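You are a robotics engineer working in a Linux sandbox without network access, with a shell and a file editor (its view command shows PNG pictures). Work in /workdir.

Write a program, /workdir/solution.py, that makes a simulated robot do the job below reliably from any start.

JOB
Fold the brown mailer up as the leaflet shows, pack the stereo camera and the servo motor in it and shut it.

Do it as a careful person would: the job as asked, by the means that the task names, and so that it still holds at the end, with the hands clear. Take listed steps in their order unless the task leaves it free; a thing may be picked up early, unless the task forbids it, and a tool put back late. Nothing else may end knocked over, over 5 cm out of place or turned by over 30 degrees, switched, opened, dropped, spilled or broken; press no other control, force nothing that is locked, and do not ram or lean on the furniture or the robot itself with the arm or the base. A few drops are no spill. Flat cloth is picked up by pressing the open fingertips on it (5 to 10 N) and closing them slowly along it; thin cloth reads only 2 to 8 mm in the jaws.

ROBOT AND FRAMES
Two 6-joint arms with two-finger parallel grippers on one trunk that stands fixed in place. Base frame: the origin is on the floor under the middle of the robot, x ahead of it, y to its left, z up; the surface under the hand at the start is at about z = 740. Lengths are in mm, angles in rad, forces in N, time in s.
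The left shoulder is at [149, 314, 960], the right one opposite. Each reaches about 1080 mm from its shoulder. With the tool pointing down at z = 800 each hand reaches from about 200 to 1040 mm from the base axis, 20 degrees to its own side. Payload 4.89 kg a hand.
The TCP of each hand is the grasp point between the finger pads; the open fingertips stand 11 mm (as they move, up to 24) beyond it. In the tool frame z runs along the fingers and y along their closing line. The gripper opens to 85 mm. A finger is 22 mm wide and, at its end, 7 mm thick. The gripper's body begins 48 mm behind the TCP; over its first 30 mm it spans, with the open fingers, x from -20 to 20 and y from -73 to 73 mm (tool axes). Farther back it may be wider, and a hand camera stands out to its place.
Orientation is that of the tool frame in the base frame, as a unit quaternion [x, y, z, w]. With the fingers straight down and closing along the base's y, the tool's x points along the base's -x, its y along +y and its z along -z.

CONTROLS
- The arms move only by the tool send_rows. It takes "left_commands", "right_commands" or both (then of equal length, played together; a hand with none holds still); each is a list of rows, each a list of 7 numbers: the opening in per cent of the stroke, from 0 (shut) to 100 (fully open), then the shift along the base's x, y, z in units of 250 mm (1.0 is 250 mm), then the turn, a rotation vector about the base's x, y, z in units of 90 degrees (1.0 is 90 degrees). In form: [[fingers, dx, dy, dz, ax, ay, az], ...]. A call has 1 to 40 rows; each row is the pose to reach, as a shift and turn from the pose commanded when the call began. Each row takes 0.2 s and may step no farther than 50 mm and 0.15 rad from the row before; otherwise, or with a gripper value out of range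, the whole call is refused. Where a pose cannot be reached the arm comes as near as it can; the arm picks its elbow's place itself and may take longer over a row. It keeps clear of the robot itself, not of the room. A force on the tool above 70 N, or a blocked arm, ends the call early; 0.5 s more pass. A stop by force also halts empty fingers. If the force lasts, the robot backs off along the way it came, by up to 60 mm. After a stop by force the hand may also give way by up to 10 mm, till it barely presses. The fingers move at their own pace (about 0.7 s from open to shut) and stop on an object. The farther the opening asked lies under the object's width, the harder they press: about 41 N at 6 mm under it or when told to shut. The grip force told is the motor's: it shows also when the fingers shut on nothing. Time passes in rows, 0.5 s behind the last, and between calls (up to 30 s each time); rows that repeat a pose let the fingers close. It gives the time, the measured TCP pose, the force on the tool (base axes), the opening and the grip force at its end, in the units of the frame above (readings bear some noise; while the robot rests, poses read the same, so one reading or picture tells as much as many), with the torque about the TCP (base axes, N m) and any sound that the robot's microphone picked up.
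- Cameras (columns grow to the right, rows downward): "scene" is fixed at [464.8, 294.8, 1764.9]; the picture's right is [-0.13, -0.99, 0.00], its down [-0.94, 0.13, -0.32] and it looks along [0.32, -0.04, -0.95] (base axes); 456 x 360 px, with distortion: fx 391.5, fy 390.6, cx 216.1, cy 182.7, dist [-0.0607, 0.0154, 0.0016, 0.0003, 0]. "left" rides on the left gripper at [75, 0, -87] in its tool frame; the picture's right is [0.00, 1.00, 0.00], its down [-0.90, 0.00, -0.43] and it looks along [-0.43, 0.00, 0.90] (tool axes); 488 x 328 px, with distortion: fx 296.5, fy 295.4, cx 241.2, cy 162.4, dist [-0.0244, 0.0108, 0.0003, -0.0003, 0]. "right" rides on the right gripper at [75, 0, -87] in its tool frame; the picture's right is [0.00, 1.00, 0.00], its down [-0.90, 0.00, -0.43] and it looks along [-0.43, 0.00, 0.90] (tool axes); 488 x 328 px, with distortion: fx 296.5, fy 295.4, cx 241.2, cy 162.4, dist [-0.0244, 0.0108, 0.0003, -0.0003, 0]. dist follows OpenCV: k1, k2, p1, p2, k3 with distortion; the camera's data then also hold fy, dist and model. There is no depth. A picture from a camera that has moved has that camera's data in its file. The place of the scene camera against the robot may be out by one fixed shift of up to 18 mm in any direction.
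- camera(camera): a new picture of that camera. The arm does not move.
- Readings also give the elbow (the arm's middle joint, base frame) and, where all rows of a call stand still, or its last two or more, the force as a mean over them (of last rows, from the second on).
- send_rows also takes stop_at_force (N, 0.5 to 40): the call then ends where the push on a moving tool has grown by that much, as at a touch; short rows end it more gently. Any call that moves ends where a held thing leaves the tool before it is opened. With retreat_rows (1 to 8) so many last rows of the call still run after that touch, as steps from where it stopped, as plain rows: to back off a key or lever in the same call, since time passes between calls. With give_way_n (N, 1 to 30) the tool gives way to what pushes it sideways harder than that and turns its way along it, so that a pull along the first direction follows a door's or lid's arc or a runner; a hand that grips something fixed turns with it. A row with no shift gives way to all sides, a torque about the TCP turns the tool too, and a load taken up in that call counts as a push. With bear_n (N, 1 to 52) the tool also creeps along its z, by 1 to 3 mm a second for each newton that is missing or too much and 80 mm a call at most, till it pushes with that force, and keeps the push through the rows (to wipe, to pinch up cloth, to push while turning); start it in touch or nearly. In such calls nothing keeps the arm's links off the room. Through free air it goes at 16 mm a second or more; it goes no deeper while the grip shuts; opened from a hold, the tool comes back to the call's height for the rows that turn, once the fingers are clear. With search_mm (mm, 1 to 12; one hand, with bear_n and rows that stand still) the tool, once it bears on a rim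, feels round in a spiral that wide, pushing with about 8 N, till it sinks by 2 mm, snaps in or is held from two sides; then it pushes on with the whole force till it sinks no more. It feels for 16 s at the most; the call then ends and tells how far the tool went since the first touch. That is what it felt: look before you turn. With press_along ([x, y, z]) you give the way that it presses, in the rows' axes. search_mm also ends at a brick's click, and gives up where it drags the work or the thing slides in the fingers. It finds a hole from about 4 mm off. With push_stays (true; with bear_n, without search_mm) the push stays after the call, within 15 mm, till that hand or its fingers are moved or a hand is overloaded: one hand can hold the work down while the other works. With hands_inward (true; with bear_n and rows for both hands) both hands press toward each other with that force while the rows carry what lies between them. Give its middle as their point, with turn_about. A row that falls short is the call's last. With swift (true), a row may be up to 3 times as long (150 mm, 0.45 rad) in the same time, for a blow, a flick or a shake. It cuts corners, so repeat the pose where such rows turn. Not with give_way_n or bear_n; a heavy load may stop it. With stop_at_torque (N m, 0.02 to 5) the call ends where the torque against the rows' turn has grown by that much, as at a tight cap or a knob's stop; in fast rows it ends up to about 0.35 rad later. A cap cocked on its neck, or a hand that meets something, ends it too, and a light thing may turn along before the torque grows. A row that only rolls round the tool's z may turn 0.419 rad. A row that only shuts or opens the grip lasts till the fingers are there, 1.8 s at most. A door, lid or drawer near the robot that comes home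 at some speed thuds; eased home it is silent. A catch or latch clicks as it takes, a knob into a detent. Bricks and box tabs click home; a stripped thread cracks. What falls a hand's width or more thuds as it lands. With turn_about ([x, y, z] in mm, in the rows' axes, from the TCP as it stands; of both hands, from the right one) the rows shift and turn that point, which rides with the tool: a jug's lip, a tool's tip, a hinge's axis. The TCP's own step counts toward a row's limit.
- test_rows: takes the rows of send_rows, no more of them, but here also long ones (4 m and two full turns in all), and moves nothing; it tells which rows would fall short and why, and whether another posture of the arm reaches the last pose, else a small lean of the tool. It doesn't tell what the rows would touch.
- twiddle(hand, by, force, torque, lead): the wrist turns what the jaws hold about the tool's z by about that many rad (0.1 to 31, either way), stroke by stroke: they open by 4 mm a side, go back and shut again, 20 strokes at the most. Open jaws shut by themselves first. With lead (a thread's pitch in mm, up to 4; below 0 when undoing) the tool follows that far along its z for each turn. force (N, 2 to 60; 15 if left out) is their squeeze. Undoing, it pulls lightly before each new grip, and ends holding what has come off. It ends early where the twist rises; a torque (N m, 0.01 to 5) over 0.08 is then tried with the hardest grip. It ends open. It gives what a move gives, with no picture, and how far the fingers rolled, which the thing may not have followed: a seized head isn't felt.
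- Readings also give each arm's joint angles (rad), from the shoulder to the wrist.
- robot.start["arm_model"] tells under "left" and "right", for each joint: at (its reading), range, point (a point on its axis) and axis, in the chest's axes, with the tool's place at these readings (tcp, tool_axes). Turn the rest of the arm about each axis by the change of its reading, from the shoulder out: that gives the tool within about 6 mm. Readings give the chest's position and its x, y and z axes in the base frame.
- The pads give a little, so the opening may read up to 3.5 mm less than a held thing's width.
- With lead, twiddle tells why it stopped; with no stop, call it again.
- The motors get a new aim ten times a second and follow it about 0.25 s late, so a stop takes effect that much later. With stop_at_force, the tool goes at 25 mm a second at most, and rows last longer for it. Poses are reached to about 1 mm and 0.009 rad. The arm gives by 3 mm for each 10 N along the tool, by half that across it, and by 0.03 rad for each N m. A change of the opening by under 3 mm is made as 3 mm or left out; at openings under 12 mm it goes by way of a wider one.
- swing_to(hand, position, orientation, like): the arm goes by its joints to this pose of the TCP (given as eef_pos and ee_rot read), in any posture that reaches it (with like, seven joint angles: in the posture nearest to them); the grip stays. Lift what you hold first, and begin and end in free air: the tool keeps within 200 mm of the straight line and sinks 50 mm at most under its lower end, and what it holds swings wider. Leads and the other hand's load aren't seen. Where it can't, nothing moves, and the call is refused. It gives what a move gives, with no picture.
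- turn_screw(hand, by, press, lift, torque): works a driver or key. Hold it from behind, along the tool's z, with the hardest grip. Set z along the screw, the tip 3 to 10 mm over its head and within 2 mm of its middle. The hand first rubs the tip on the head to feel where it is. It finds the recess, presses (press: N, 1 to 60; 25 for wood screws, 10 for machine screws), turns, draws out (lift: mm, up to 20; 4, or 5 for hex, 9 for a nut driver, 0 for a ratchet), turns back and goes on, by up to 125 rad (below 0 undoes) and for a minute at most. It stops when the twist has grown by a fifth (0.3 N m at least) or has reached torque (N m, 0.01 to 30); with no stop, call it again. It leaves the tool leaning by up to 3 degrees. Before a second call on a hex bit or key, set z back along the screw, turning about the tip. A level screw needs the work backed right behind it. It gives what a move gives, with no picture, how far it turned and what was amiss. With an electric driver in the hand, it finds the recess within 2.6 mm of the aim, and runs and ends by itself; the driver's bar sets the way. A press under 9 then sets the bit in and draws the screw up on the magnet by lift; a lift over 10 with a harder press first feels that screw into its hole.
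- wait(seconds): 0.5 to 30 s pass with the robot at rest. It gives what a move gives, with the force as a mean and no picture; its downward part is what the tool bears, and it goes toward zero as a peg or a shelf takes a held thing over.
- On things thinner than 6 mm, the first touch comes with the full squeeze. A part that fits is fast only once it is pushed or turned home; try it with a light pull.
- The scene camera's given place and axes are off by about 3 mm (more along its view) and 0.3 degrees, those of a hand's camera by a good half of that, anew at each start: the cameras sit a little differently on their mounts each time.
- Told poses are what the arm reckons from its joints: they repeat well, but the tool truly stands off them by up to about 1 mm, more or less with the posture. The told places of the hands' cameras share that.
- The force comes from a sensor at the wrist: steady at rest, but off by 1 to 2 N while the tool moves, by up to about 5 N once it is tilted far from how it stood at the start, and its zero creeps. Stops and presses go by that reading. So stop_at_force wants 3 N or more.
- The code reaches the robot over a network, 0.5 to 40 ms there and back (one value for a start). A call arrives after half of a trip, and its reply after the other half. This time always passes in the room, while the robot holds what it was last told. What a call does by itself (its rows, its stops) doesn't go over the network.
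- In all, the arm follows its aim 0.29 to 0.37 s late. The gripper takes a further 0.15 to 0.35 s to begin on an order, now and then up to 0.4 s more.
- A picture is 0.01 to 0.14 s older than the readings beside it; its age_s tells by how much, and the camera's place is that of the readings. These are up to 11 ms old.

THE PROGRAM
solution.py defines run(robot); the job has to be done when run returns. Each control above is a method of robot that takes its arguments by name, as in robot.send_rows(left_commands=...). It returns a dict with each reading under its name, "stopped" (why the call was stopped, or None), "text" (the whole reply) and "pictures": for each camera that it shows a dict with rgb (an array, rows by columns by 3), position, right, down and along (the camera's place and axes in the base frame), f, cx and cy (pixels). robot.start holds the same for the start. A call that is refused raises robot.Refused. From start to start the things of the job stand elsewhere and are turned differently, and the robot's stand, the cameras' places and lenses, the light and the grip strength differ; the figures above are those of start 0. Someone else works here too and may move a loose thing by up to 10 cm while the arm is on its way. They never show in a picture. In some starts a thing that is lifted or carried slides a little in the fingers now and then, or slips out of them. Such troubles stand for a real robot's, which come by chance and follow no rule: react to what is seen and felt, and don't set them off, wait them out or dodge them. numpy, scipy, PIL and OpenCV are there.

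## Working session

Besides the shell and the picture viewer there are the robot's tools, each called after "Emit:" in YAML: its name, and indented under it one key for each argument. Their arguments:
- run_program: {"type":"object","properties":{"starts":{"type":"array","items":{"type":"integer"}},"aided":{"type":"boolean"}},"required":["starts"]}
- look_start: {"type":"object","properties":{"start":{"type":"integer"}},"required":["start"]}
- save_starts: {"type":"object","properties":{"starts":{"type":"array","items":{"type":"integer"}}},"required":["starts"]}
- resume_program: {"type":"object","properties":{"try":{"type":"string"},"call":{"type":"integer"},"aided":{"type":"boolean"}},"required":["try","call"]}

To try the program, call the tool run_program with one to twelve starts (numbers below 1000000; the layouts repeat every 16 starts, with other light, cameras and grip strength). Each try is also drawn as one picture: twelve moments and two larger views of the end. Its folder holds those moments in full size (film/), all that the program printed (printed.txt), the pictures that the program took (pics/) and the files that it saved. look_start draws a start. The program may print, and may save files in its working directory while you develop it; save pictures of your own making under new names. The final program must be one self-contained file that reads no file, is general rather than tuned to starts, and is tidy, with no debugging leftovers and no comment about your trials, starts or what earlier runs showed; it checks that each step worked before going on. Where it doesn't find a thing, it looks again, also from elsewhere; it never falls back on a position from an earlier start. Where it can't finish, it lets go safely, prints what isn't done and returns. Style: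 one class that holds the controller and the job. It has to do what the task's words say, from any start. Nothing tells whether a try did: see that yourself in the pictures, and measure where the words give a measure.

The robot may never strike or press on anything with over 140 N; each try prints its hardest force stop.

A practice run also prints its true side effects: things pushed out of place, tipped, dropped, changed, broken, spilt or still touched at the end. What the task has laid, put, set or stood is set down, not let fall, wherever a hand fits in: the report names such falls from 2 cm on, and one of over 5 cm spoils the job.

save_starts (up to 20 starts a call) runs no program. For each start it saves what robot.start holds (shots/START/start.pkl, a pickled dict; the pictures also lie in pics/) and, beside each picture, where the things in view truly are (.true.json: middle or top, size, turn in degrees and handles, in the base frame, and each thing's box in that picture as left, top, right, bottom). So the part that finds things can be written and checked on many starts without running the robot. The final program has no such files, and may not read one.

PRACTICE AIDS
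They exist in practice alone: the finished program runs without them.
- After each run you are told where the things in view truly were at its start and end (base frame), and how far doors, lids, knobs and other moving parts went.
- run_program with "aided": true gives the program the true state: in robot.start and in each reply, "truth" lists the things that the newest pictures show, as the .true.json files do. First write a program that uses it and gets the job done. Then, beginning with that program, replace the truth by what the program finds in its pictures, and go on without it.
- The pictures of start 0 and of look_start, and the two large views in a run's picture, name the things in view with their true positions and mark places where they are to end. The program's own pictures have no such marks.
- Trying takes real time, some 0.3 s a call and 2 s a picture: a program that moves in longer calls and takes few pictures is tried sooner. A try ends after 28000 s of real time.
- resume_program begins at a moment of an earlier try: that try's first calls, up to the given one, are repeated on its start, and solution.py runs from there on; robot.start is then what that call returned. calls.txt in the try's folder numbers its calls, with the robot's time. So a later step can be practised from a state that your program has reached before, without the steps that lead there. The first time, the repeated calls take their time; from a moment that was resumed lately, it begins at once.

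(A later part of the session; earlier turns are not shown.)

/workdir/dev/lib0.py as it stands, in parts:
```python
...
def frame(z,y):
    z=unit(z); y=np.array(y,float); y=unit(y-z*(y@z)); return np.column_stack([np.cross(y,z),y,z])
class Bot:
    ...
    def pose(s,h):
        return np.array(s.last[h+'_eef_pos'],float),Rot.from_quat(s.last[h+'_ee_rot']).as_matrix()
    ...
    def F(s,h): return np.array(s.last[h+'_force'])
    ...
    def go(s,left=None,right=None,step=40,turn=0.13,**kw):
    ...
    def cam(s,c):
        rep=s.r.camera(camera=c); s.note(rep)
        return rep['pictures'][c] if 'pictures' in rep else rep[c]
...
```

Emit:
run_program:
  starts: [4]
  aided: true

```text
start 4: the program ran to its end; ended at 20 s after 20 calls; force stops 0; side effects: none; picture: runs/002_start4/film.png
truly, at the start (base frame, mm): brown mailer middle [715.0, 139.0, 741.0], turned 159.0 degrees; stereo camera middle [1025.0, 136.0, 750.0], turned 119.0 degrees; brown mailer inside top [713.0, 135.0, 743.0], turned 159.0 degrees; servo motor middle [448.0, 20.0, 749.0], turned -177.0 degrees; brown mailer right front ear middle [643.0, 255.0, 741.0], turned to -0.0 degrees (shut 90.0, open 0.0); brown mailer front wall middle [745.0, 216.0, 741.0], turned to 0.0 degrees (shut 90.0, open 0.0); brown mailer tuck flap middle [626.0, -88.0, 741.0], turned to -0.0 degrees (shut 90.0, open 0.0); mailer leaflet middle [775.0, -251.0, 873.0], turned -179.0 degrees; brown mailer right outer wall middle [605.0, 182.0, 741.0], turned to -0.0 degrees (shut 90.0, open 0.0); brown mailer right wall top middle [574.0, 194.0, 741.0], turned to 0.0 degrees (shut 90.0, open 0.0); brown mailer right lid wing middle [562.0, 20.0, 741.0], turned to 0.0 degrees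 (shut 90.0, open 0.0); brown mailer lid middle [654.0, -15.0, 741.0], turned to -0.0 degrees (shut 90.0, open 0.0); brown mailer right inner wall middle [544.0, 206.0, 741.0], turned to 0.0 degrees (shut 90.0, open 0.0); brown mailer left front ear middle [846.0, 176.0, 741.0], turned to -0.0 degrees (shut 90.0, open 0.0); brown mailer left lid wing middle [746.0, -51.0, 741.0], turned to 0.0 degrees (shut 90.0, open 0.0); brown mailer right back ear middle [584.0, 102.0, 741.0], turned to 0.0 degrees (shut 90.0, open 0.0)
truly, at the end (base frame, mm): brown mailer middle [715.0, 139.0, 741.0], turned 159.0 degrees; stereo camera middle [1025.0, 136.0, 750.0], turned 119.0 degrees; brown mailer inside top [713.0, 135.0, 743.0], turned 159.0 degrees; servo motor middle [448.0, 20.0, 749.0], turned -177.0 degrees; brown mailer right front ear middle [643.0, 255.0, 741.0], turned to -0.0 degrees (shut 90.0, open 0.0); brown mailer front wall middle [745.0, 216.0, 741.0], turned to 0.0 degrees (shut 90.0, open 0.0); brown mailer right outer wall middle [605.0, 182.0, 741.0], turned to -0.0 degrees (shut 90.0, open 0.0); brown mailer right wall top middle [574.0, 194.0, 741.0], turned to 0.0 degrees (shut 90.0, open 0.0); brown mailer right inner wall middle [544.0, 206.0, 741.0], turned to 0.0 degrees (shut 90.0, open 0.0); brown mailer left front ear middle [846.0, 176.0, 741.0], turned to -0.0 degrees (shut 90.0, open 0.0); brown mailer right back ear middle [584.0, 102.0, 741.0], turned to 0.0 degrees (shut 90.0, open 0.0); brown mailer back wall middle [684.0, 61.0, 741.0], turned to -0.0 degrees (shut 90.0, open 0.0); brown mailer left outer wall middle [824.0, 96.0, 741.0], turned to -0.0 degrees (shut 90.0, open 0.0); brown mailer left wall top middle [855.0, 84.0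, 741.0], turned to 0.0 degrees (shut 90.0, open 0.0); brown mailer left back ear middle [786.0, 23.0, 741.0], turned to 0.0 degrees (shut 90.0, open 0.0); brown mailer left inner wall middle [885.0, 72.0, 741.0], turned to 0.0 degrees (shut 90.0, open 0.0)
truly, parts that move: brown mailer right front ear turns from 90 (shut) to 0 (open) degrees: -0 at the start, -0 to -0 on the way, -0 at the end; brown mailer front wall turns from 90 (shut) to 0 (open) degrees: 0 at the start, 0 to 0 on the way, 0 at the end; brown mailer tuck flap turns from 90 (shut) to 0 (open) degrees: -0 at the start, -0 to -0 on the way, -0 at the end; brown mailer right outer wall turns from 90 (shut) to 0 (open) degrees: -0 at the start, -0 to -0 on the way, -0 at the end; brown mailer right wall top turns from 90 (shut) to 0 (open) degrees: 0 at the start, 0 to 0 on the way, 0 at the end; brown mailer right lid wing turns from 90 (shut) to 0 (open) degrees: 0 at the start, 0 to 0 on the way, 0 at the end; brown mailer lid turns from 90 (shut) to 0 (open) degrees: -0 at the start, -0 to -0 on the way, -0 at the end; brown mailer right inner wall turns from 90 (shut) to 0 (open) degrees: 0 at the start, 0 to 0 on the way, 0 at the end
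['stopped', 'text', 'time_s', 'left_eef_pos', 'left_ee_rot', 'left_force', 'left_torque', 'left_finger_gap', 'left_gripper_force', 'left_joint angles', 'left_elbow', 'right_eef_pos', 'right_ee_rot', 'right_force', 'right_torque', 'right_finger_gap', 'right_gripper_force', 'right_joint angles', 'right_elbow', 'chest position', 'chest axes', 'truth', 'pictures', 'arm_model'] <class 'list'>
[ 775.   -76.2 1046.3] [[-0.   1.   0. ]
 [ 0.9  0.  -0.5]
 [-0.5  0.  -0.9]]
time_s: 3.4
left_eef_pos: [774.1, -76.1, 1045.6]
left_ee_rot: [0.687, 0.689, -0.164, 0.162]
left_force: [-1.0, 0.9, -0.2]
left_torque: [-0.13, -0.09, 0.03]
left_finger_gap: 85.2
left_gripper_force: 0.1
left_joint angles: [0.332, 0.82, 0.0, 0.761, 1.742, 1.131, -1.201]
left_elbow: [351.8, 312.0, 1249.9]
right_eef_pos: [542.5, -137.8, 1066.6]
right_ee_rot: [0.001, 1.0, 0.0, 0.0]
right_force: [0.0, 0.2, 0.1]
right_torque: [-0.04, 0.01, -0.02]
right_finger_gap: 85.2
right_gripper_force: 0.1
right_joint angles: [0.288, 0.136, 0.0, 1.621, 1.758, 1.571, 0.29]
right_elbow: [113.1, -396.9, 1381.1]
left joints allow a turn about the tool's z of: [1.745, -4.189]
chest position: [0.1, 0.2, 960.0]
chest axes: [[1.0, -0.0001, 0.0], [0.0001, 1.0, 0.0], [0.0, 0.0, 1.0]]
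['stopped', 'text', 'time_s', 'left_eef_pos', 'left_ee_rot', 'left_force', 'left_torque', 'left_finger_gap', 'left_gripper_force', 'left_joint angles', 'left_elbow', 'right_eef_pos', 'right_ee_rot', 'right_force', 'right_torque', 'right_finger_gap', 'right_gripper_force', 'right_joint angles', 'right_elbow', "left joints allow a turn about the tool's z of", 'chest position', 'chest axes', 'truth', 'pictures'] []
taken
taken 34.98857617378235
```

```bash
cd /workdir; ls runs/002_start4 runs/002_start4/pics runs/002_start4/film; head -20 runs/002_start4/calls.txt; cat > dev/mont.py <<'EOF'
import sys
from PIL import Image,ImageDraw
def mont(files,out,cols=3,scale=1.0):
    ims=[Image.open(f).convert('RGB') for f in files]
    ims=[i.resize((int(i.width*scale),int(i.height*scale)),Image.LANCZOS) for i in ims]
    W=max(i.width for i in ims);H=max(i.height for i in ims);rows=-(-len(ims)//cols)
    M=Image.new('RGB',(W*cols,H*rows))
    for k,(i,f) in enumerate(zip(ims,files)):
        ImageDraw.Draw(i).text((3,3),f.split('/')[-1],fill=(255,255,0)); M.paste(i,((k%cols)*W,(k//cols)*H))
    M.save(out)
if __name__=='__main__': mont(sys.argv[4:],sys.argv[1],int(sys.argv[2]),float(sys.argv[3]))
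EOF
F=($(ls runs/002_start4/pics/*left.png)); echo ${F[@]}
```

```text
runs/002_start4:
calls.txt
film
film.png
pics
printed.txt
solution.py

runs/002_start4/film:
00_0s.png
01_0s.png
02_7s.png
03_7s.png
04_7s.png
05_12s.png
06_12s.png
07_18s.png
08_18s.png
09_18s.png
10_20s.png
11_20s.png

runs/002_start4/pics:
000_left.json
000_left.png
000_right.json
000_right.png
000_scene.json
000_scene.png
002_left.json
002_left.png
004_left.json
004_left.png
007_left.json
007_left.png
009_left.json
009_left.png
011_left.json
011_left.png
014_left.json
014_left.png
016_left.json
016_left.png
018_left.json
018_left.png
021_left.json
021_left.png
023_left.json
023_left.png
1 3.4 s send_rows
2 3.4 s camera
3 4.7 s send_rows
4 4.8 s camera
5 6.5 s send_rows
6 6.6 s camera
7 7.8 s send_rows
8 7.9 s camera
9 9.6 s send_rows
10 9.6 s camera
11 12.1 s send_rows
12 12.1 s camera
13 14.3 s send_rows
14 14.4 s camera
15 16.4 s send_rows
16 16.4 s camera
17 18.3 s send_rows
18 18.3 s camera
19 20.4 s send_rows
20 20.4 s camera
runs/002_start4/pics/000_left.png runs/002_start4/pics/002_left.png runs/002_start4/pics/004_left.png runs/002_start4/pics/007_left.png runs/002_start4/pics/009_left.png runs/002_start4/pics/011_left.png runs/002_start4/pics/014_left.png runs/002_start4/pics/016_left.png runs/002_start4/pics/018_left.png runs/002_start4/pics/021_left.png runs/002_start4/pics/023_left.png
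```

```bash
cd /workdir; P=runs/002_start4/pics; python3 dev/mont.py pics/m1.png 2 1.6 $P/004_left.png $P/007_left.png $P/011_left.png $P/009_left.png;  python3 dev/mont.py pics/m2.png 2 1.6 $P/002_left.png $P/014_left.png $P/016_left.png $P/018_left.png $P/021_left.png $P/023_left.png
```

```text
(no output)
```

View /workdir/pics/m1.png

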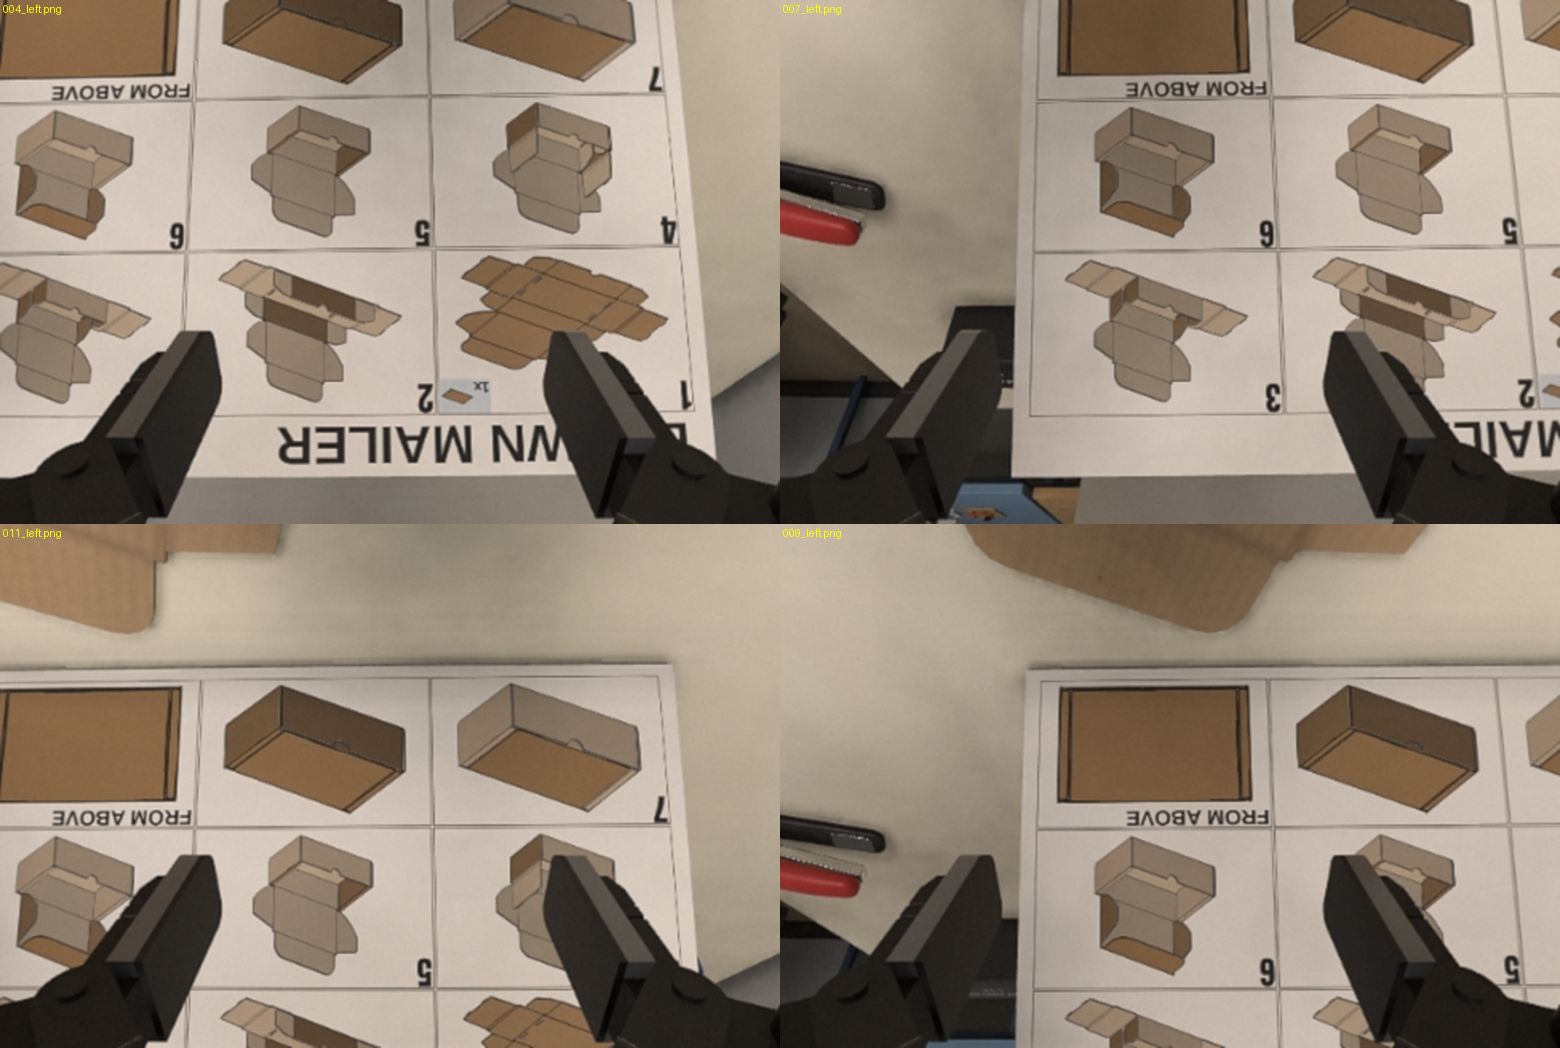

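View /workdir/pics/m2.png

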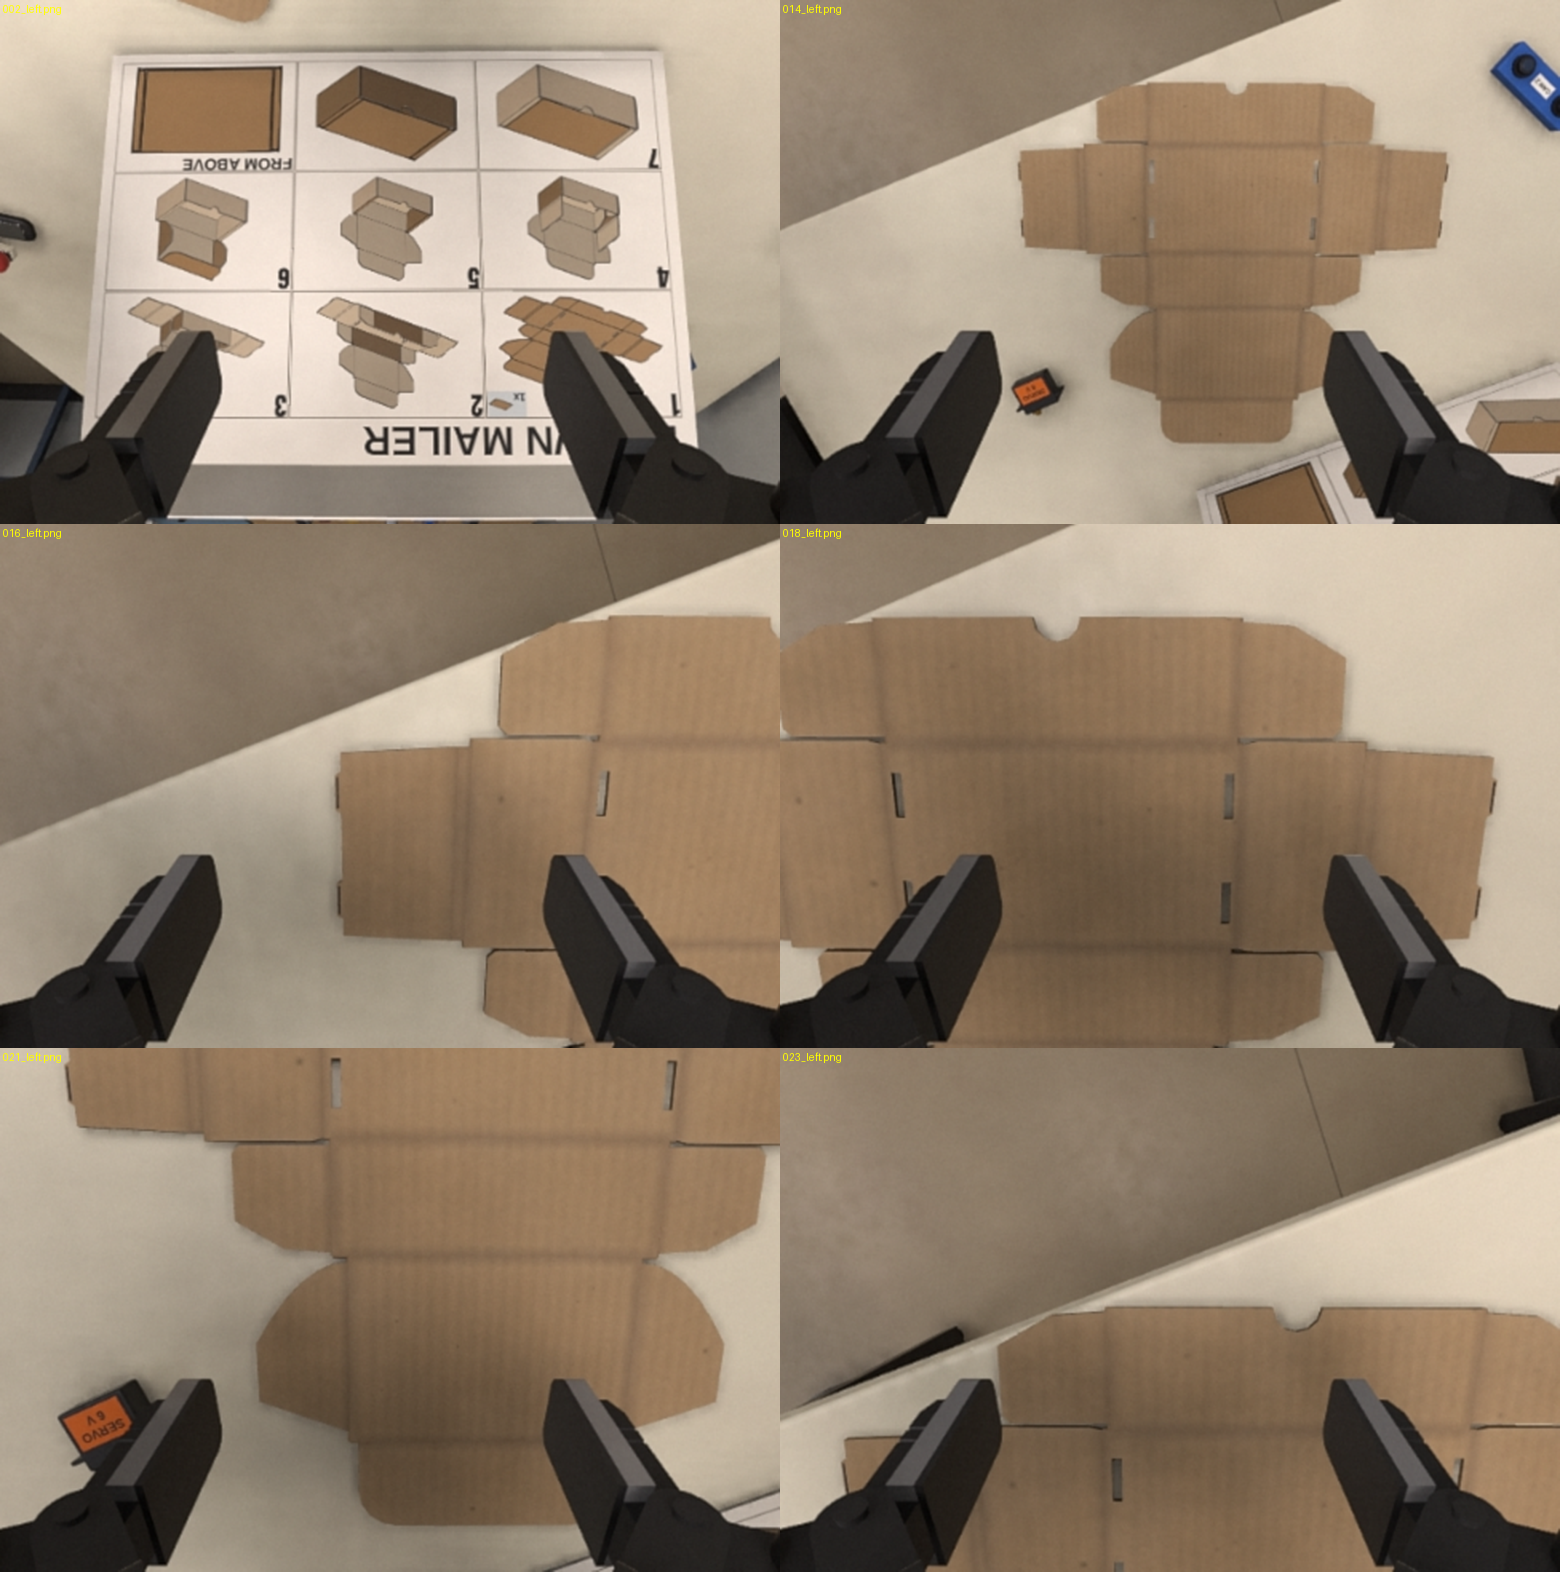

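View /workdir/runs/002_start4/film.png

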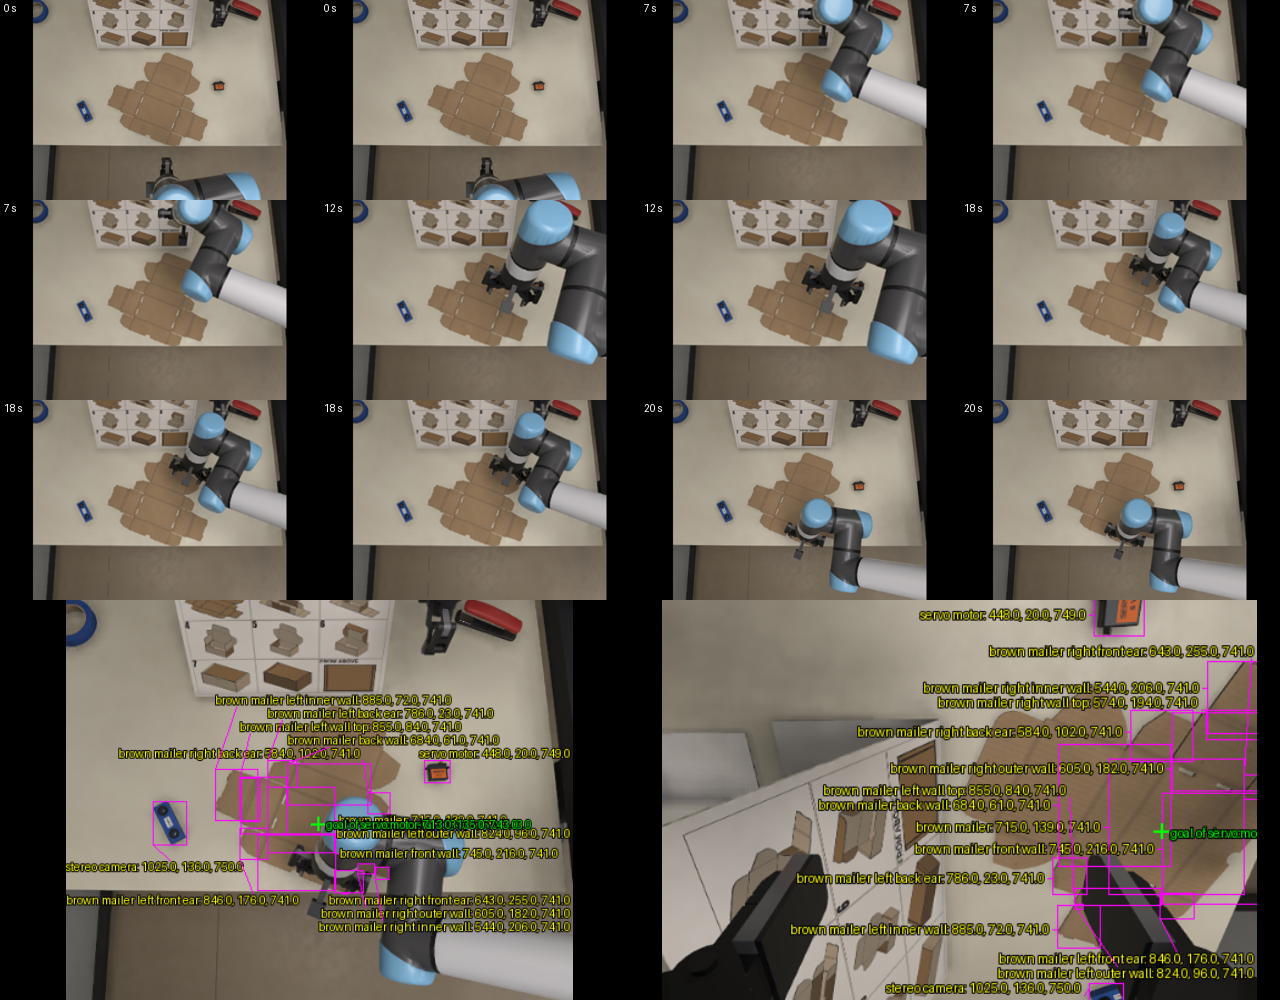

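```bash
cd /workdir; cat > dev/cam.py <<'EOF'
import numpy as np, json, cv2
from PIL import Image
def load(f):
    d=json.load(open(f.replace('.png','.json'))); d={k:(np.array(v) if isinstance(v,list) else v) for k,v in d.items()}; d['rgb']=np.array(Image.open(f).convert('RGB')); return d
def project(c,P):
    d=np.asarray(P,float)-c['position']; z=d@c['along']; x=d@c['right']/z; y=d@c['down']/z
    k1,k2,p1,p2,k3=c['dist']; r2=x*x+y*y; k=1+k1*r2+k2*r2*r2+k3*r2**3
    return np.stack([c['cx']+c['f']*(x*k+2*p1*x*y+p2*(r2+2*x*x)),c['cy']+c['fy']*(y*k+p1*(r2+2*y*y)+2*p2*x*y)],-1)
def rect(c,o,X,Y,u0,u1,v0,v1,s):
    u,v=np.meshgrid(np.arange(u0,u1,1/s),np.arange(v1,v0,-1/s))
    px=project(c,o+u[...,None]*X+v[...,None]*Y).astype(np.float32)
    return cv2.remap(c['rgb'],px[...,0],px[...,1],cv2.INTER_CUBIC)
EOF
cat > /tmp/r.py <<'EOF'
import sys; sys.path.insert(0,'dev')
from cam import *
a=np.radians(159); X=np.array([np.cos(a),np.sin(a),0]); Y=np.array([-np.sin(a),np.cos(a),0]); o=np.array([715,139,743.])
def g(f,u0,u1,v0,v1,s):
    im=rect(load(f),o,X,Y,u0,u1,v0,v1,s).copy()
    for u in range(-300,300,10):
        if u0<u<u1:
            x=int((u-u0)*s); 
            for v in range(-300,300,10):
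                if v0<v<v1: cv2.circle(im,(x,int((v1-v)*s)),1,(0,0,255) if u%50 or v%50 else (255,0,0),-1)
            if u%20==0: cv2.putText(im,str(u),(x-10,10),0,.35,(0,90,0))
    for v in range(-300,300,20):
        if v0<v<v1: cv2.putText(im,str(v),(0,int((v1-v)*s)+3),0,.35,(0,90,0))
    return im
P='runs/002_start4/pics/'
A=g(P+'018_left.png',-230,30,-125,125,3.6); B=g(P+'021_left.png',-140,140,30,280,3.6)
Image.fromarray(np.hstack([A,B])).save('pics/m1.png')
EOF
python3 /tmp/r.py
```

```text
(no output)
```

View /workdir/pics/m1.png

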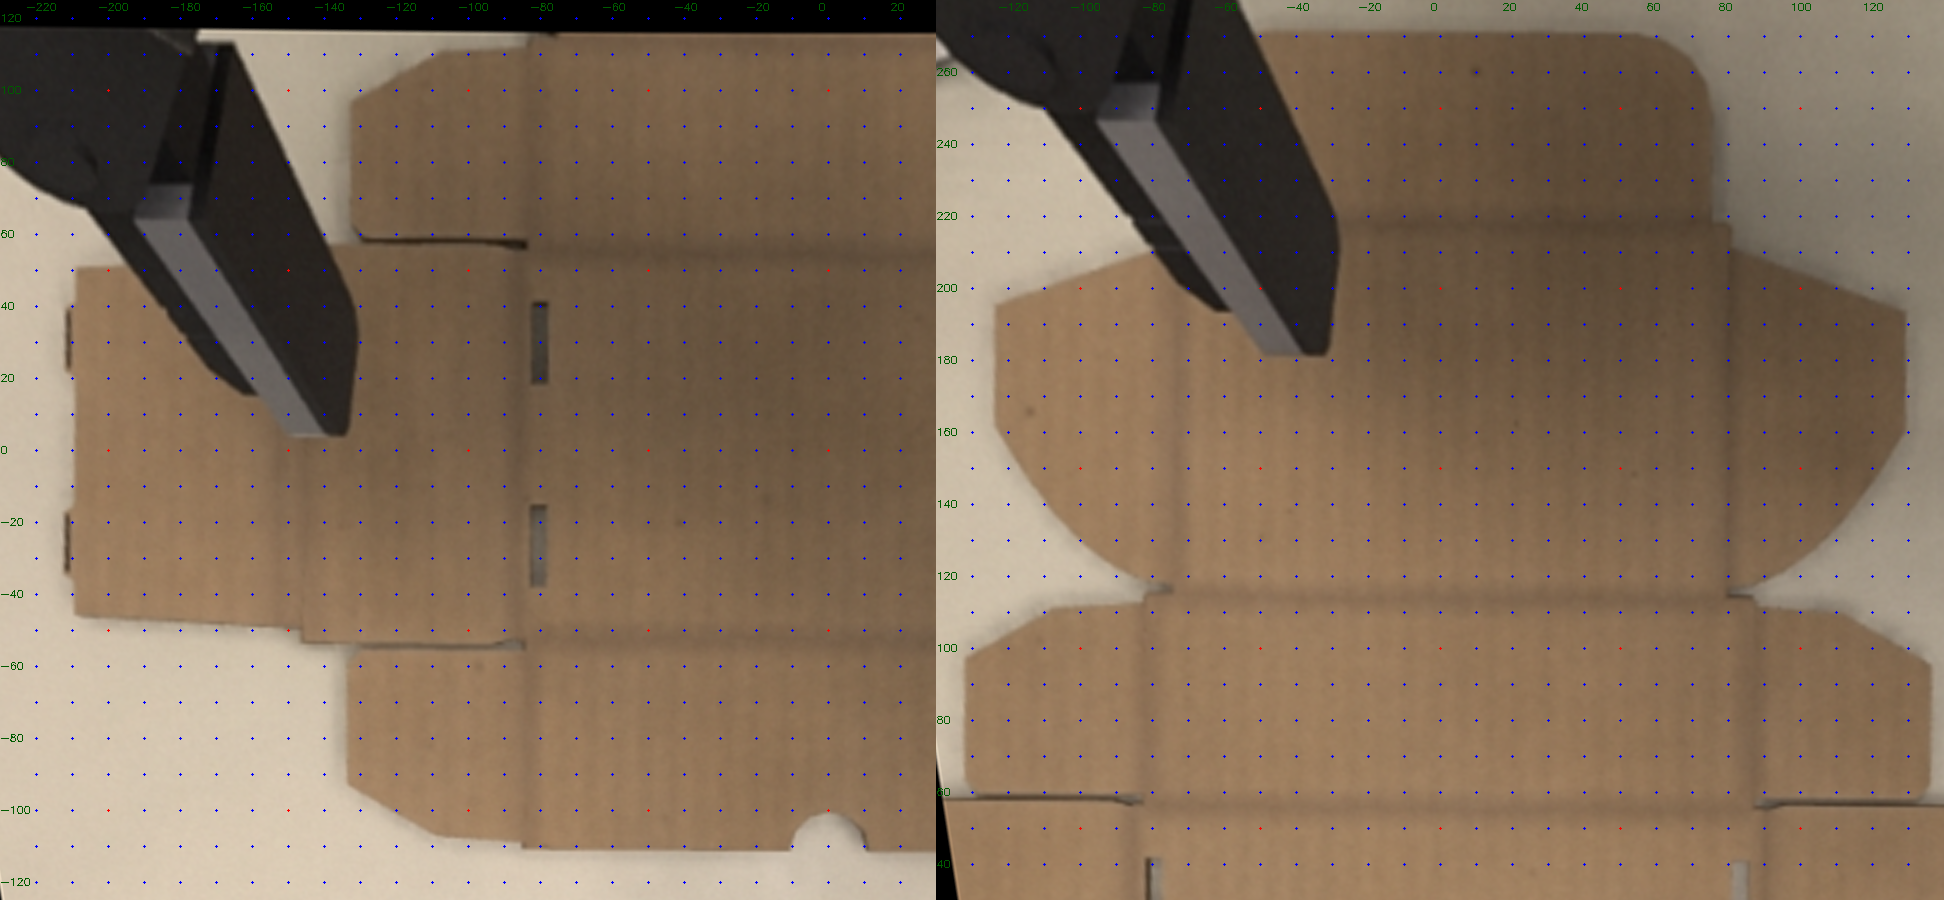

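```bash
cd /workdir; cat >> dev/lib0.py <<'EOF'
Z=np.array([0,0,1.])
def ext(g):
    return 11+57.15*(np.sqrt(1-(g/114.3-.103)**2)-.767)
def sd(a): return np.sin(np.radians(a))
def cd(a): return np.cos(np.radians(a))
class M:
    def __init__(s,c,yaw,z=740.):
        s.o=np.array([c[0],c[1],z]); s.R=Rot.from_euler('z',yaw,degrees=True).as_matrix()
    def p(s,*v): return s.o+s.R@np.array(v,float).ravel()
    def d(s,*v): return s.R@np.array(v,float).ravel()
    def inv(s,p): return s.R.T@(p-s.o)
    def tip(s,p,z,y,g=0,off=(0,0,0)):
        R=s.R@frame(z,y); return (s.p(p)-R@(np.array([0,0,ext(g)])+off),R,g)
def mailer(b):
    t=b.truth['brown mailer']; return M(t['centre'],t['yaw'])
def angles(b,cam='scene'):
    b.cam(cam); T={t['name']:t for t in b.last['truth']}
    m=T.get('brown mailer',{})
    print('   ',m.get('centre'),m.get('yaw'),m.get('tilt'),{''.join(w[0] for w in n[13:].split()):t['now'] for n,t in T.items() if 'now' in t and n.startswith('brown')})
def show(b,m,h,tag=''):
    p,R=b.pose(h); g=b.last[h+'_finger_gap']
    print(tag,h,'tip',m.inv(p+R[:,2]*ext(g)),'F',m.R.T@b.F(h),'gap',g,'t',b.last['time_s'])
EOF
cat > dev/e2.py <<'EOF'
def run(robot):
    b=Bot(robot); m=mailer(b)
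    zr=[-sd(30),0,-cd(30)]; yr=[0,1,0]
    zl=[0,0,-1]; yl=[0,-1,0]
    r0=m.tip([55,15,80],zr,yr); l0=m.tip([-40,-128,80],zl,yl)
    for h,t in(('right',r0),('left',l0)): print(h,t[1])
    b.go(right=[(None,None,0),r0],left=[(None,None,0),l0]); print(b.last['text'])
    b.go(right=[m.tip([55,15,18],zr,yr)],left=[m.tip([-40,-128,10],zl,yl)]); show(b,m,'right');show(b,m,'left')
    b.go(left=[m.tip([-40,-128,-10],zl,yl)],step=2,stop_at_force=4); show(b,m,'left','touch'); print(b.last['text'][:400])
    z0=m.inv(b.pose('left')[0])[2]-24
    b.go(right=[m.tip([55,15,-5],zr,yr)],step=2,stop_at_force=4); show(b,m,'right','touch')
    b.go(right=[(b.cmd['right'][0]-Z*4,None)]*3); show(b,m,'right','press')
    for dz in (0,.5,1,1.5,2):
        b.go(left=[m.tip([-40,-128,z0+dz],zl,yl)]*3); show(b,m,'left','z %.1f'%(z0+dz))
    z0+=1.2
    b.go(left=[m.tip([-40,-110,z0],zl,yl)],step=1,stop_at_force=4); show(b,m,'left','edge')
    v=m.inv(b.pose('left')[0])[1]; r=-54-(v+7)-0.5; print('r',r)
    for a in(0,3,6,10,15,20,30,45):
        b.go(left=[m.tip([-40,-54-7-r*cd(a),z0+r*sd(a)-min(a/4,5)],zl,yl)]*3,step=2); show(b,m,'left',a)
        if a in(10,45): angles(b,'left')
    angles(b,'right')
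    b.go(left=[m.tip([-40,-135,40],zl,yl)]*3,step=10); angles(b)
    angles(b,'left')
EOF
cat dev/lib0.py dev/e2.py > solution.py
```

```text
(no output)
```

Emit:
run_program:
  starts: [4]
  aided: true

```text
start 4: the program ran to its end; ended at 38 s after 25 calls; force stops 0; side effects: parts mailer is still touched; picture: runs/003_start4/film.png
truly, at the start (base frame, mm): brown mailer middle [715.0, 139.0, 741.0], turned 159.0 degrees; stereo camera middle [1025.0, 136.0, 750.0], turned 119.0 degrees; brown mailer inside top [713.0, 135.0, 743.0], turned 159.0 degrees; servo motor middle [448.0, 20.0, 749.0], turned -177.0 degrees; brown mailer right front ear middle [643.0, 255.0, 741.0], turned to -0.0 degrees (shut 90.0, open 0.0); brown mailer front wall middle [745.0, 216.0, 741.0], turned to 0.0 degrees (shut 90.0, open 0.0); brown mailer tuck flap middle [626.0, -88.0, 741.0], turned to -0.0 degrees (shut 90.0, open 0.0); mailer leaflet middle [775.0, -251.0, 873.0], turned -179.0 degrees; brown mailer right outer wall middle [605.0, 182.0, 741.0], turned to -0.0 degrees (shut 90.0, open 0.0); brown mailer right wall top middle [574.0, 194.0, 741.0], turned to 0.0 degrees (shut 90.0, open 0.0); brown mailer right lid wing middle [562.0, 20.0, 741.0], turned to 0.0 degrees (shut 90.0, open 0.0); brown mailer lid middle [654.0, -15.0, 741.0], turned to -0.0 degrees (shut 90.0, open 0.0); brown mailer right inner wall middle [544.0, 206.0, 741.0], turned to 0.0 degrees (shut 90.0, open 0.0); brown mailer left front ear middle [846.0, 176.0, 741.0], turned to -0.0 degrees (shut 90.0, open 0.0); brown mailer left lid wing middle [746.0, -51.0, 741.0], turned to 0.0 degrees (shut 90.0, open 0.0); brown mailer right back ear middle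 [584.0, 102.0, 741.0], turned to 0.0 degrees (shut 90.0, open 0.0)
truly, at the end (base frame, mm): brown mailer middle [715.0, 139.0, 741.0], turned 159.0 degrees; stereo camera middle [1025.0, 136.0, 750.0], turned 119.0 degrees; brown mailer inside top [713.0, 135.0, 743.0], turned 159.0 degrees; brown mailer right outer wall middle [605.0, 182.0, 742.0], turned to 0.0 degrees (shut 90.0, open 0.0); brown mailer right back ear middle [584.0, 102.0, 742.0], turned to 0.0 degrees (shut 90.0, open 0.0); brown mailer front wall middle [745.0, 217.0, 741.0], turned to 0.0 degrees (shut 90.0, open 0.0); brown mailer right wall top middle [574.0, 194.0, 742.0], turned to -0.0 degrees (shut 90.0, open 0.0); brown mailer back wall middle [684.0, 61.0, 742.0], turned to 0.0 degrees (shut 90.0, open 0.0); brown mailer left front ear middle [846.0, 176.0, 742.0], turned to 0.0 degrees (shut 90.0, open 0.0); brown mailer right front ear middle [644.0, 255.0, 742.0], turned to 0.0 degrees (shut 90.0, open 0.0); brown mailer right inner wall middle [544.0, 206.0, 742.0], turned to -0.0 degrees (shut 90.0, open 0.0); brown mailer right lid wing middle [562.0, 21.0, 742.0], turned to 0.0 degrees (shut 90.0, open 0.0); brown mailer lid middle [654.0, -15.0, 742.0], turned to -0.0 degrees (shut 90.0, open 0.0); brown mailer left outer wall middle [825.0, 96.0, 741.0], turned to -0.0 degrees (shut 90.0, open 0.0); brown mailer left wall top middle [855.0, 84.0, 741.0], turned to -0.0 degrees (shut 90.0, open 0.0); brown mailer left back ear middle [786.0, 23.0, 742.0], turned to 0.0 degrees (shut 90.0, open 0.0)
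truly, parts that move: brown mailer right front ear turns from 90 (shut) to 0 (open) degrees: -0 at the start, -0 to -0 on the way, 0 at the end; brown mailer front wall turns from 90 (shut) to 0 (open) degrees: 0 at the start, 0 to 0 on the way, 0 at the end; brown mailer tuck flap turns from 90 (shut) to 0 (open) degrees: -0 at the start, -0 to -0 on the way, -0 at the end; brown mailer right outer wall turns from 90 (shut) to 0 (open) degrees: -0 at the start, -0 to -0 on the way, 0 at the end; brown mailer right wall top turns from 90 (shut) to 0 (open) degrees: 0 at the start, 0 to 0 on the way, -0 at the end; brown mailer right lid wing turns from 90 (shut) to 0 (open) degrees: 0 at the start, 0 to 0 on the way, 0 at the end; brown mailer lid turns from 90 (shut) to 0 (open) degrees: -0 at the start, -0 to -0 on the way, -0 at the end; brown mailer right inner wall turns from 90 (shut) to 0 (open) degrees: 0 at the start, 0 to 0 on the way, -0 at the end
4.9, 1232.2]
right_eef_pos: [647.5, 149.7, 778.7]
right_ee_rot: [0.95, -0.175, 0.256, 0.048]
right_force: [-0.5, -0
STOP stopped in row 8 (right hand): the force on the tool changed by as much as was asked; the commanded pose now lies on the row's line, as far along as the tool got
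touch right tip [54.7 14.4  8.5] F [0.4 0.1 0.9] gap 0.0 t 11.5
press right tip [54.7 14.4  8.3] F [1.6 2.6 7.8] gap 0.0 t 12.7
z -0.1 left tip [ -40.  -127.8   -0. ] F [-0.3 -0.1  0.2] gap 0.0 t 14.0
z 0.4 left tip [ -40.  -127.8   -0. ] F [-0.4 -0.4 -0.1] gap 0.0 t 15.2
z 0.9 left tip [ -39.8 -127.8    1.2] F [ 0.1 -0.1 -0.9] gap 0.0 t 16.5
z 1.4 left tip [ -39.8 -127.8    1.2] F [-0.1  0.2 -1.1] gap 0.0 t 17.8
z 1.9 left tip [ -39.7 -127.8    2.2] F [-0.3  0.2 -0.8] gap 0.0 t 19.0
STOP stopped in row 17 (left hand): the force on the tool changed by as much as was asked; the commanded pose now lies on the row's line, as far along as the tool got
edge left tip [ -39.8 -113.6    2.6] F [-0.2 -0.4  2.2] gap 0.0 t 23.0
r 52.08370962706749
0 left tip [ -39.8 -113.6    2.4] F [ 1.5 -1.1  5.9] gap 0.0 t 24.3
3 left tip [ -39.8 -113.6    2.6] F [ 0.1 -1.4  2.8] gap 0.0 t 25.5
6 left tip [ -39.8 -113.5    3.6] F [ 0.1 -0.5 -0.7] gap 0.0 t 26.8
10 left tip [ -40.4 -112.6    5.7] F [-0.  -0.2 -1.1] gap 0.0 t 28.2
    [715.0, 139.0, 742.0] 159.0 0 {'fw': -0.0, 'row': 0.0, 'lfe': 0.0, 'rbe': 0.0, 'rwt': -0.0, 'bw': 0.0, 'rfe': 0.0, 'riw': -0.0, 'low': 0.0, 'rlw': 0.0, 'lwt': -0.0, 'l': -0.0}
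15 left tip [ -40.2 -111.8    9.5] F [ 0.6 -0.1 -1.3] gap 0.0 t 29.7
20 left tip [ -40.7 -111.    12.6] F [ 0.3 -0.5 -1.2] gap 0.0 t 31.2
30 left tip [ -40.2 -106.6   20.7] F [ 0.5 -0.5 -0.7] gap 0.0 t 33.3
45 left tip [-40.2 -98.3  31.9] F [-0.2 -0.4 -1.3] gap 0.0 t 35.7
    [715.0, 139.0, 741.0] 159.0 0 {'row': 0.0, 'fw': -0.0, 'rbe': 0.0, 'lfe': 0.0, 'rwt': -0.0, 'bw': 0.0, 'rfe': 0.0, 'riw': -0.0, 'low': 0.0, 'rlw': 0.0, 'lwt': -0.0, 'l': -0.0}
    [715.0, 139.0, 741.0] 159.0 0 {'row': 0.0, 'fw': -0.0, 'rbe': 0.0, 'lfe': 0.0, 'rwt': -0.0, 'bw': 0.0, 'rfe': 0.0, 'riw': -0.0, 'low': 0.0, 'rlw': 0.0, 'lwt': -0.0, 'l': -0.0}
    [715.0, 139.0, 741.0] 159.0 0 {'row': 0.0, 'rbe': 0.0, 'fw': 0.0, 'rwt': -0.0, 'bw': 0.0, 'lfe': 0.0, 'rfe': 0.0, 'riw': -0.0, 'rlw': 0.0, 'l': -0.0, 'low': -0.0, 'lwt': -0.0, 'lbe': 0.0}
    [715.0, 139.0, 741.0] 159.0 0 {'row': 0.0, 'rbe': 0.0, 'fw': 0.0, 'rwt': -0.0, 'bw': 0.0, 'lfe': 0.0, 'rfe': 0.0, 'riw': -0.0, 'rlw': 0.0, 'l': -0.0, 'low': -0.0, 'lwt': -0.0, 'lbe': 0.0}
```

```bash
cd /workdir; head -40 runs/003_start4/printed.txt | cut -c1-220 | grep -v -e chest -e elbow -e torque -e gripper; ls runs/003_start4/pics/*.png; P=runs/003_start4/pics; python3 dev/mont.py pics/m1.png 2 1.5 $(ls $P/*.png | tail -5 | grep -v scene)
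```

```text
right [[ 0.8 -0.4  0.5]
 [-0.3 -0.9 -0.2]
 [ 0.5  0.  -0.9]]
left [[-0.9  0.4  0. ]
 [ 0.4  0.9  0. ]
 [ 0.   0.  -1. ]]
time_s: 6.3
left_eef_pos: [797.8, 244.1, 844.1]
left_ee_rot: [0.183, 0.983, 0.0, 0.001]
left_force: [0.0, 0.6, -0.9]
left_finger_gap: 0.0
left_joint angles: [0.056, 0.773, 0.0, 1.269, 2.044, 1.571, -0.312]
right_eef_pos: [647.2, 149.6, 841.0]
right_ee_rot: [0.95, -0.174, 0.256, 0.048]
right_force: [-0.9, -0.7, 0.6]
right_finger_gap: 0.0
right_joint angles: [0.74, 0.892, 0.0, 1.222, 2.367, 2.037, -2.101]
left joints allow a turn about the tool's z of: [2.618, -3.316]
right joints allow a turn about the tool's z of: [5.061, -0.873]
 right tip [54.8 14.1 18. ] F [0.4 0.5 0. ] gap 0.0 t 7.3
 left tip [ -39.8 -127.7   10.4] F [ 0.1 -0.2 -0.3] gap 0.0 t 7.3
STOP stopped in row 7 (left hand): the force on the tool changed by as much as was asked; the commanded pose now lies on the row's line, as far along as the tool got
touch left tip [ -40.1 -127.9   -0.1] F [-0.4 -0.1  0.9] gap 0.0 t 9.3
time_s: 9.3
left_eef_pos: [798.2, 244.1, 763.9]
left_ee_rot: [0.183, 0.983, 0.0, 0.001]
left_force: [0.4, 0.0, 0.9]
left_finger_gap: 0.0
left_joint angles: [0.056, 0.876, 0.0, 1.311, 2.189, 1.571, -0.312]
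runs/003_start4/pics/000_left.png
runs/003_start4/pics/000_right.png
runs/003_start4/pics/000_scene.png
runs/003_start4/pics/021_left.png
runs/003_start4/pics/027_left.png
runs/003_start4/pics/028_right.png
runs/003_start4/pics/030_scene.png
runs/003_start4/pics/031_left.png
```

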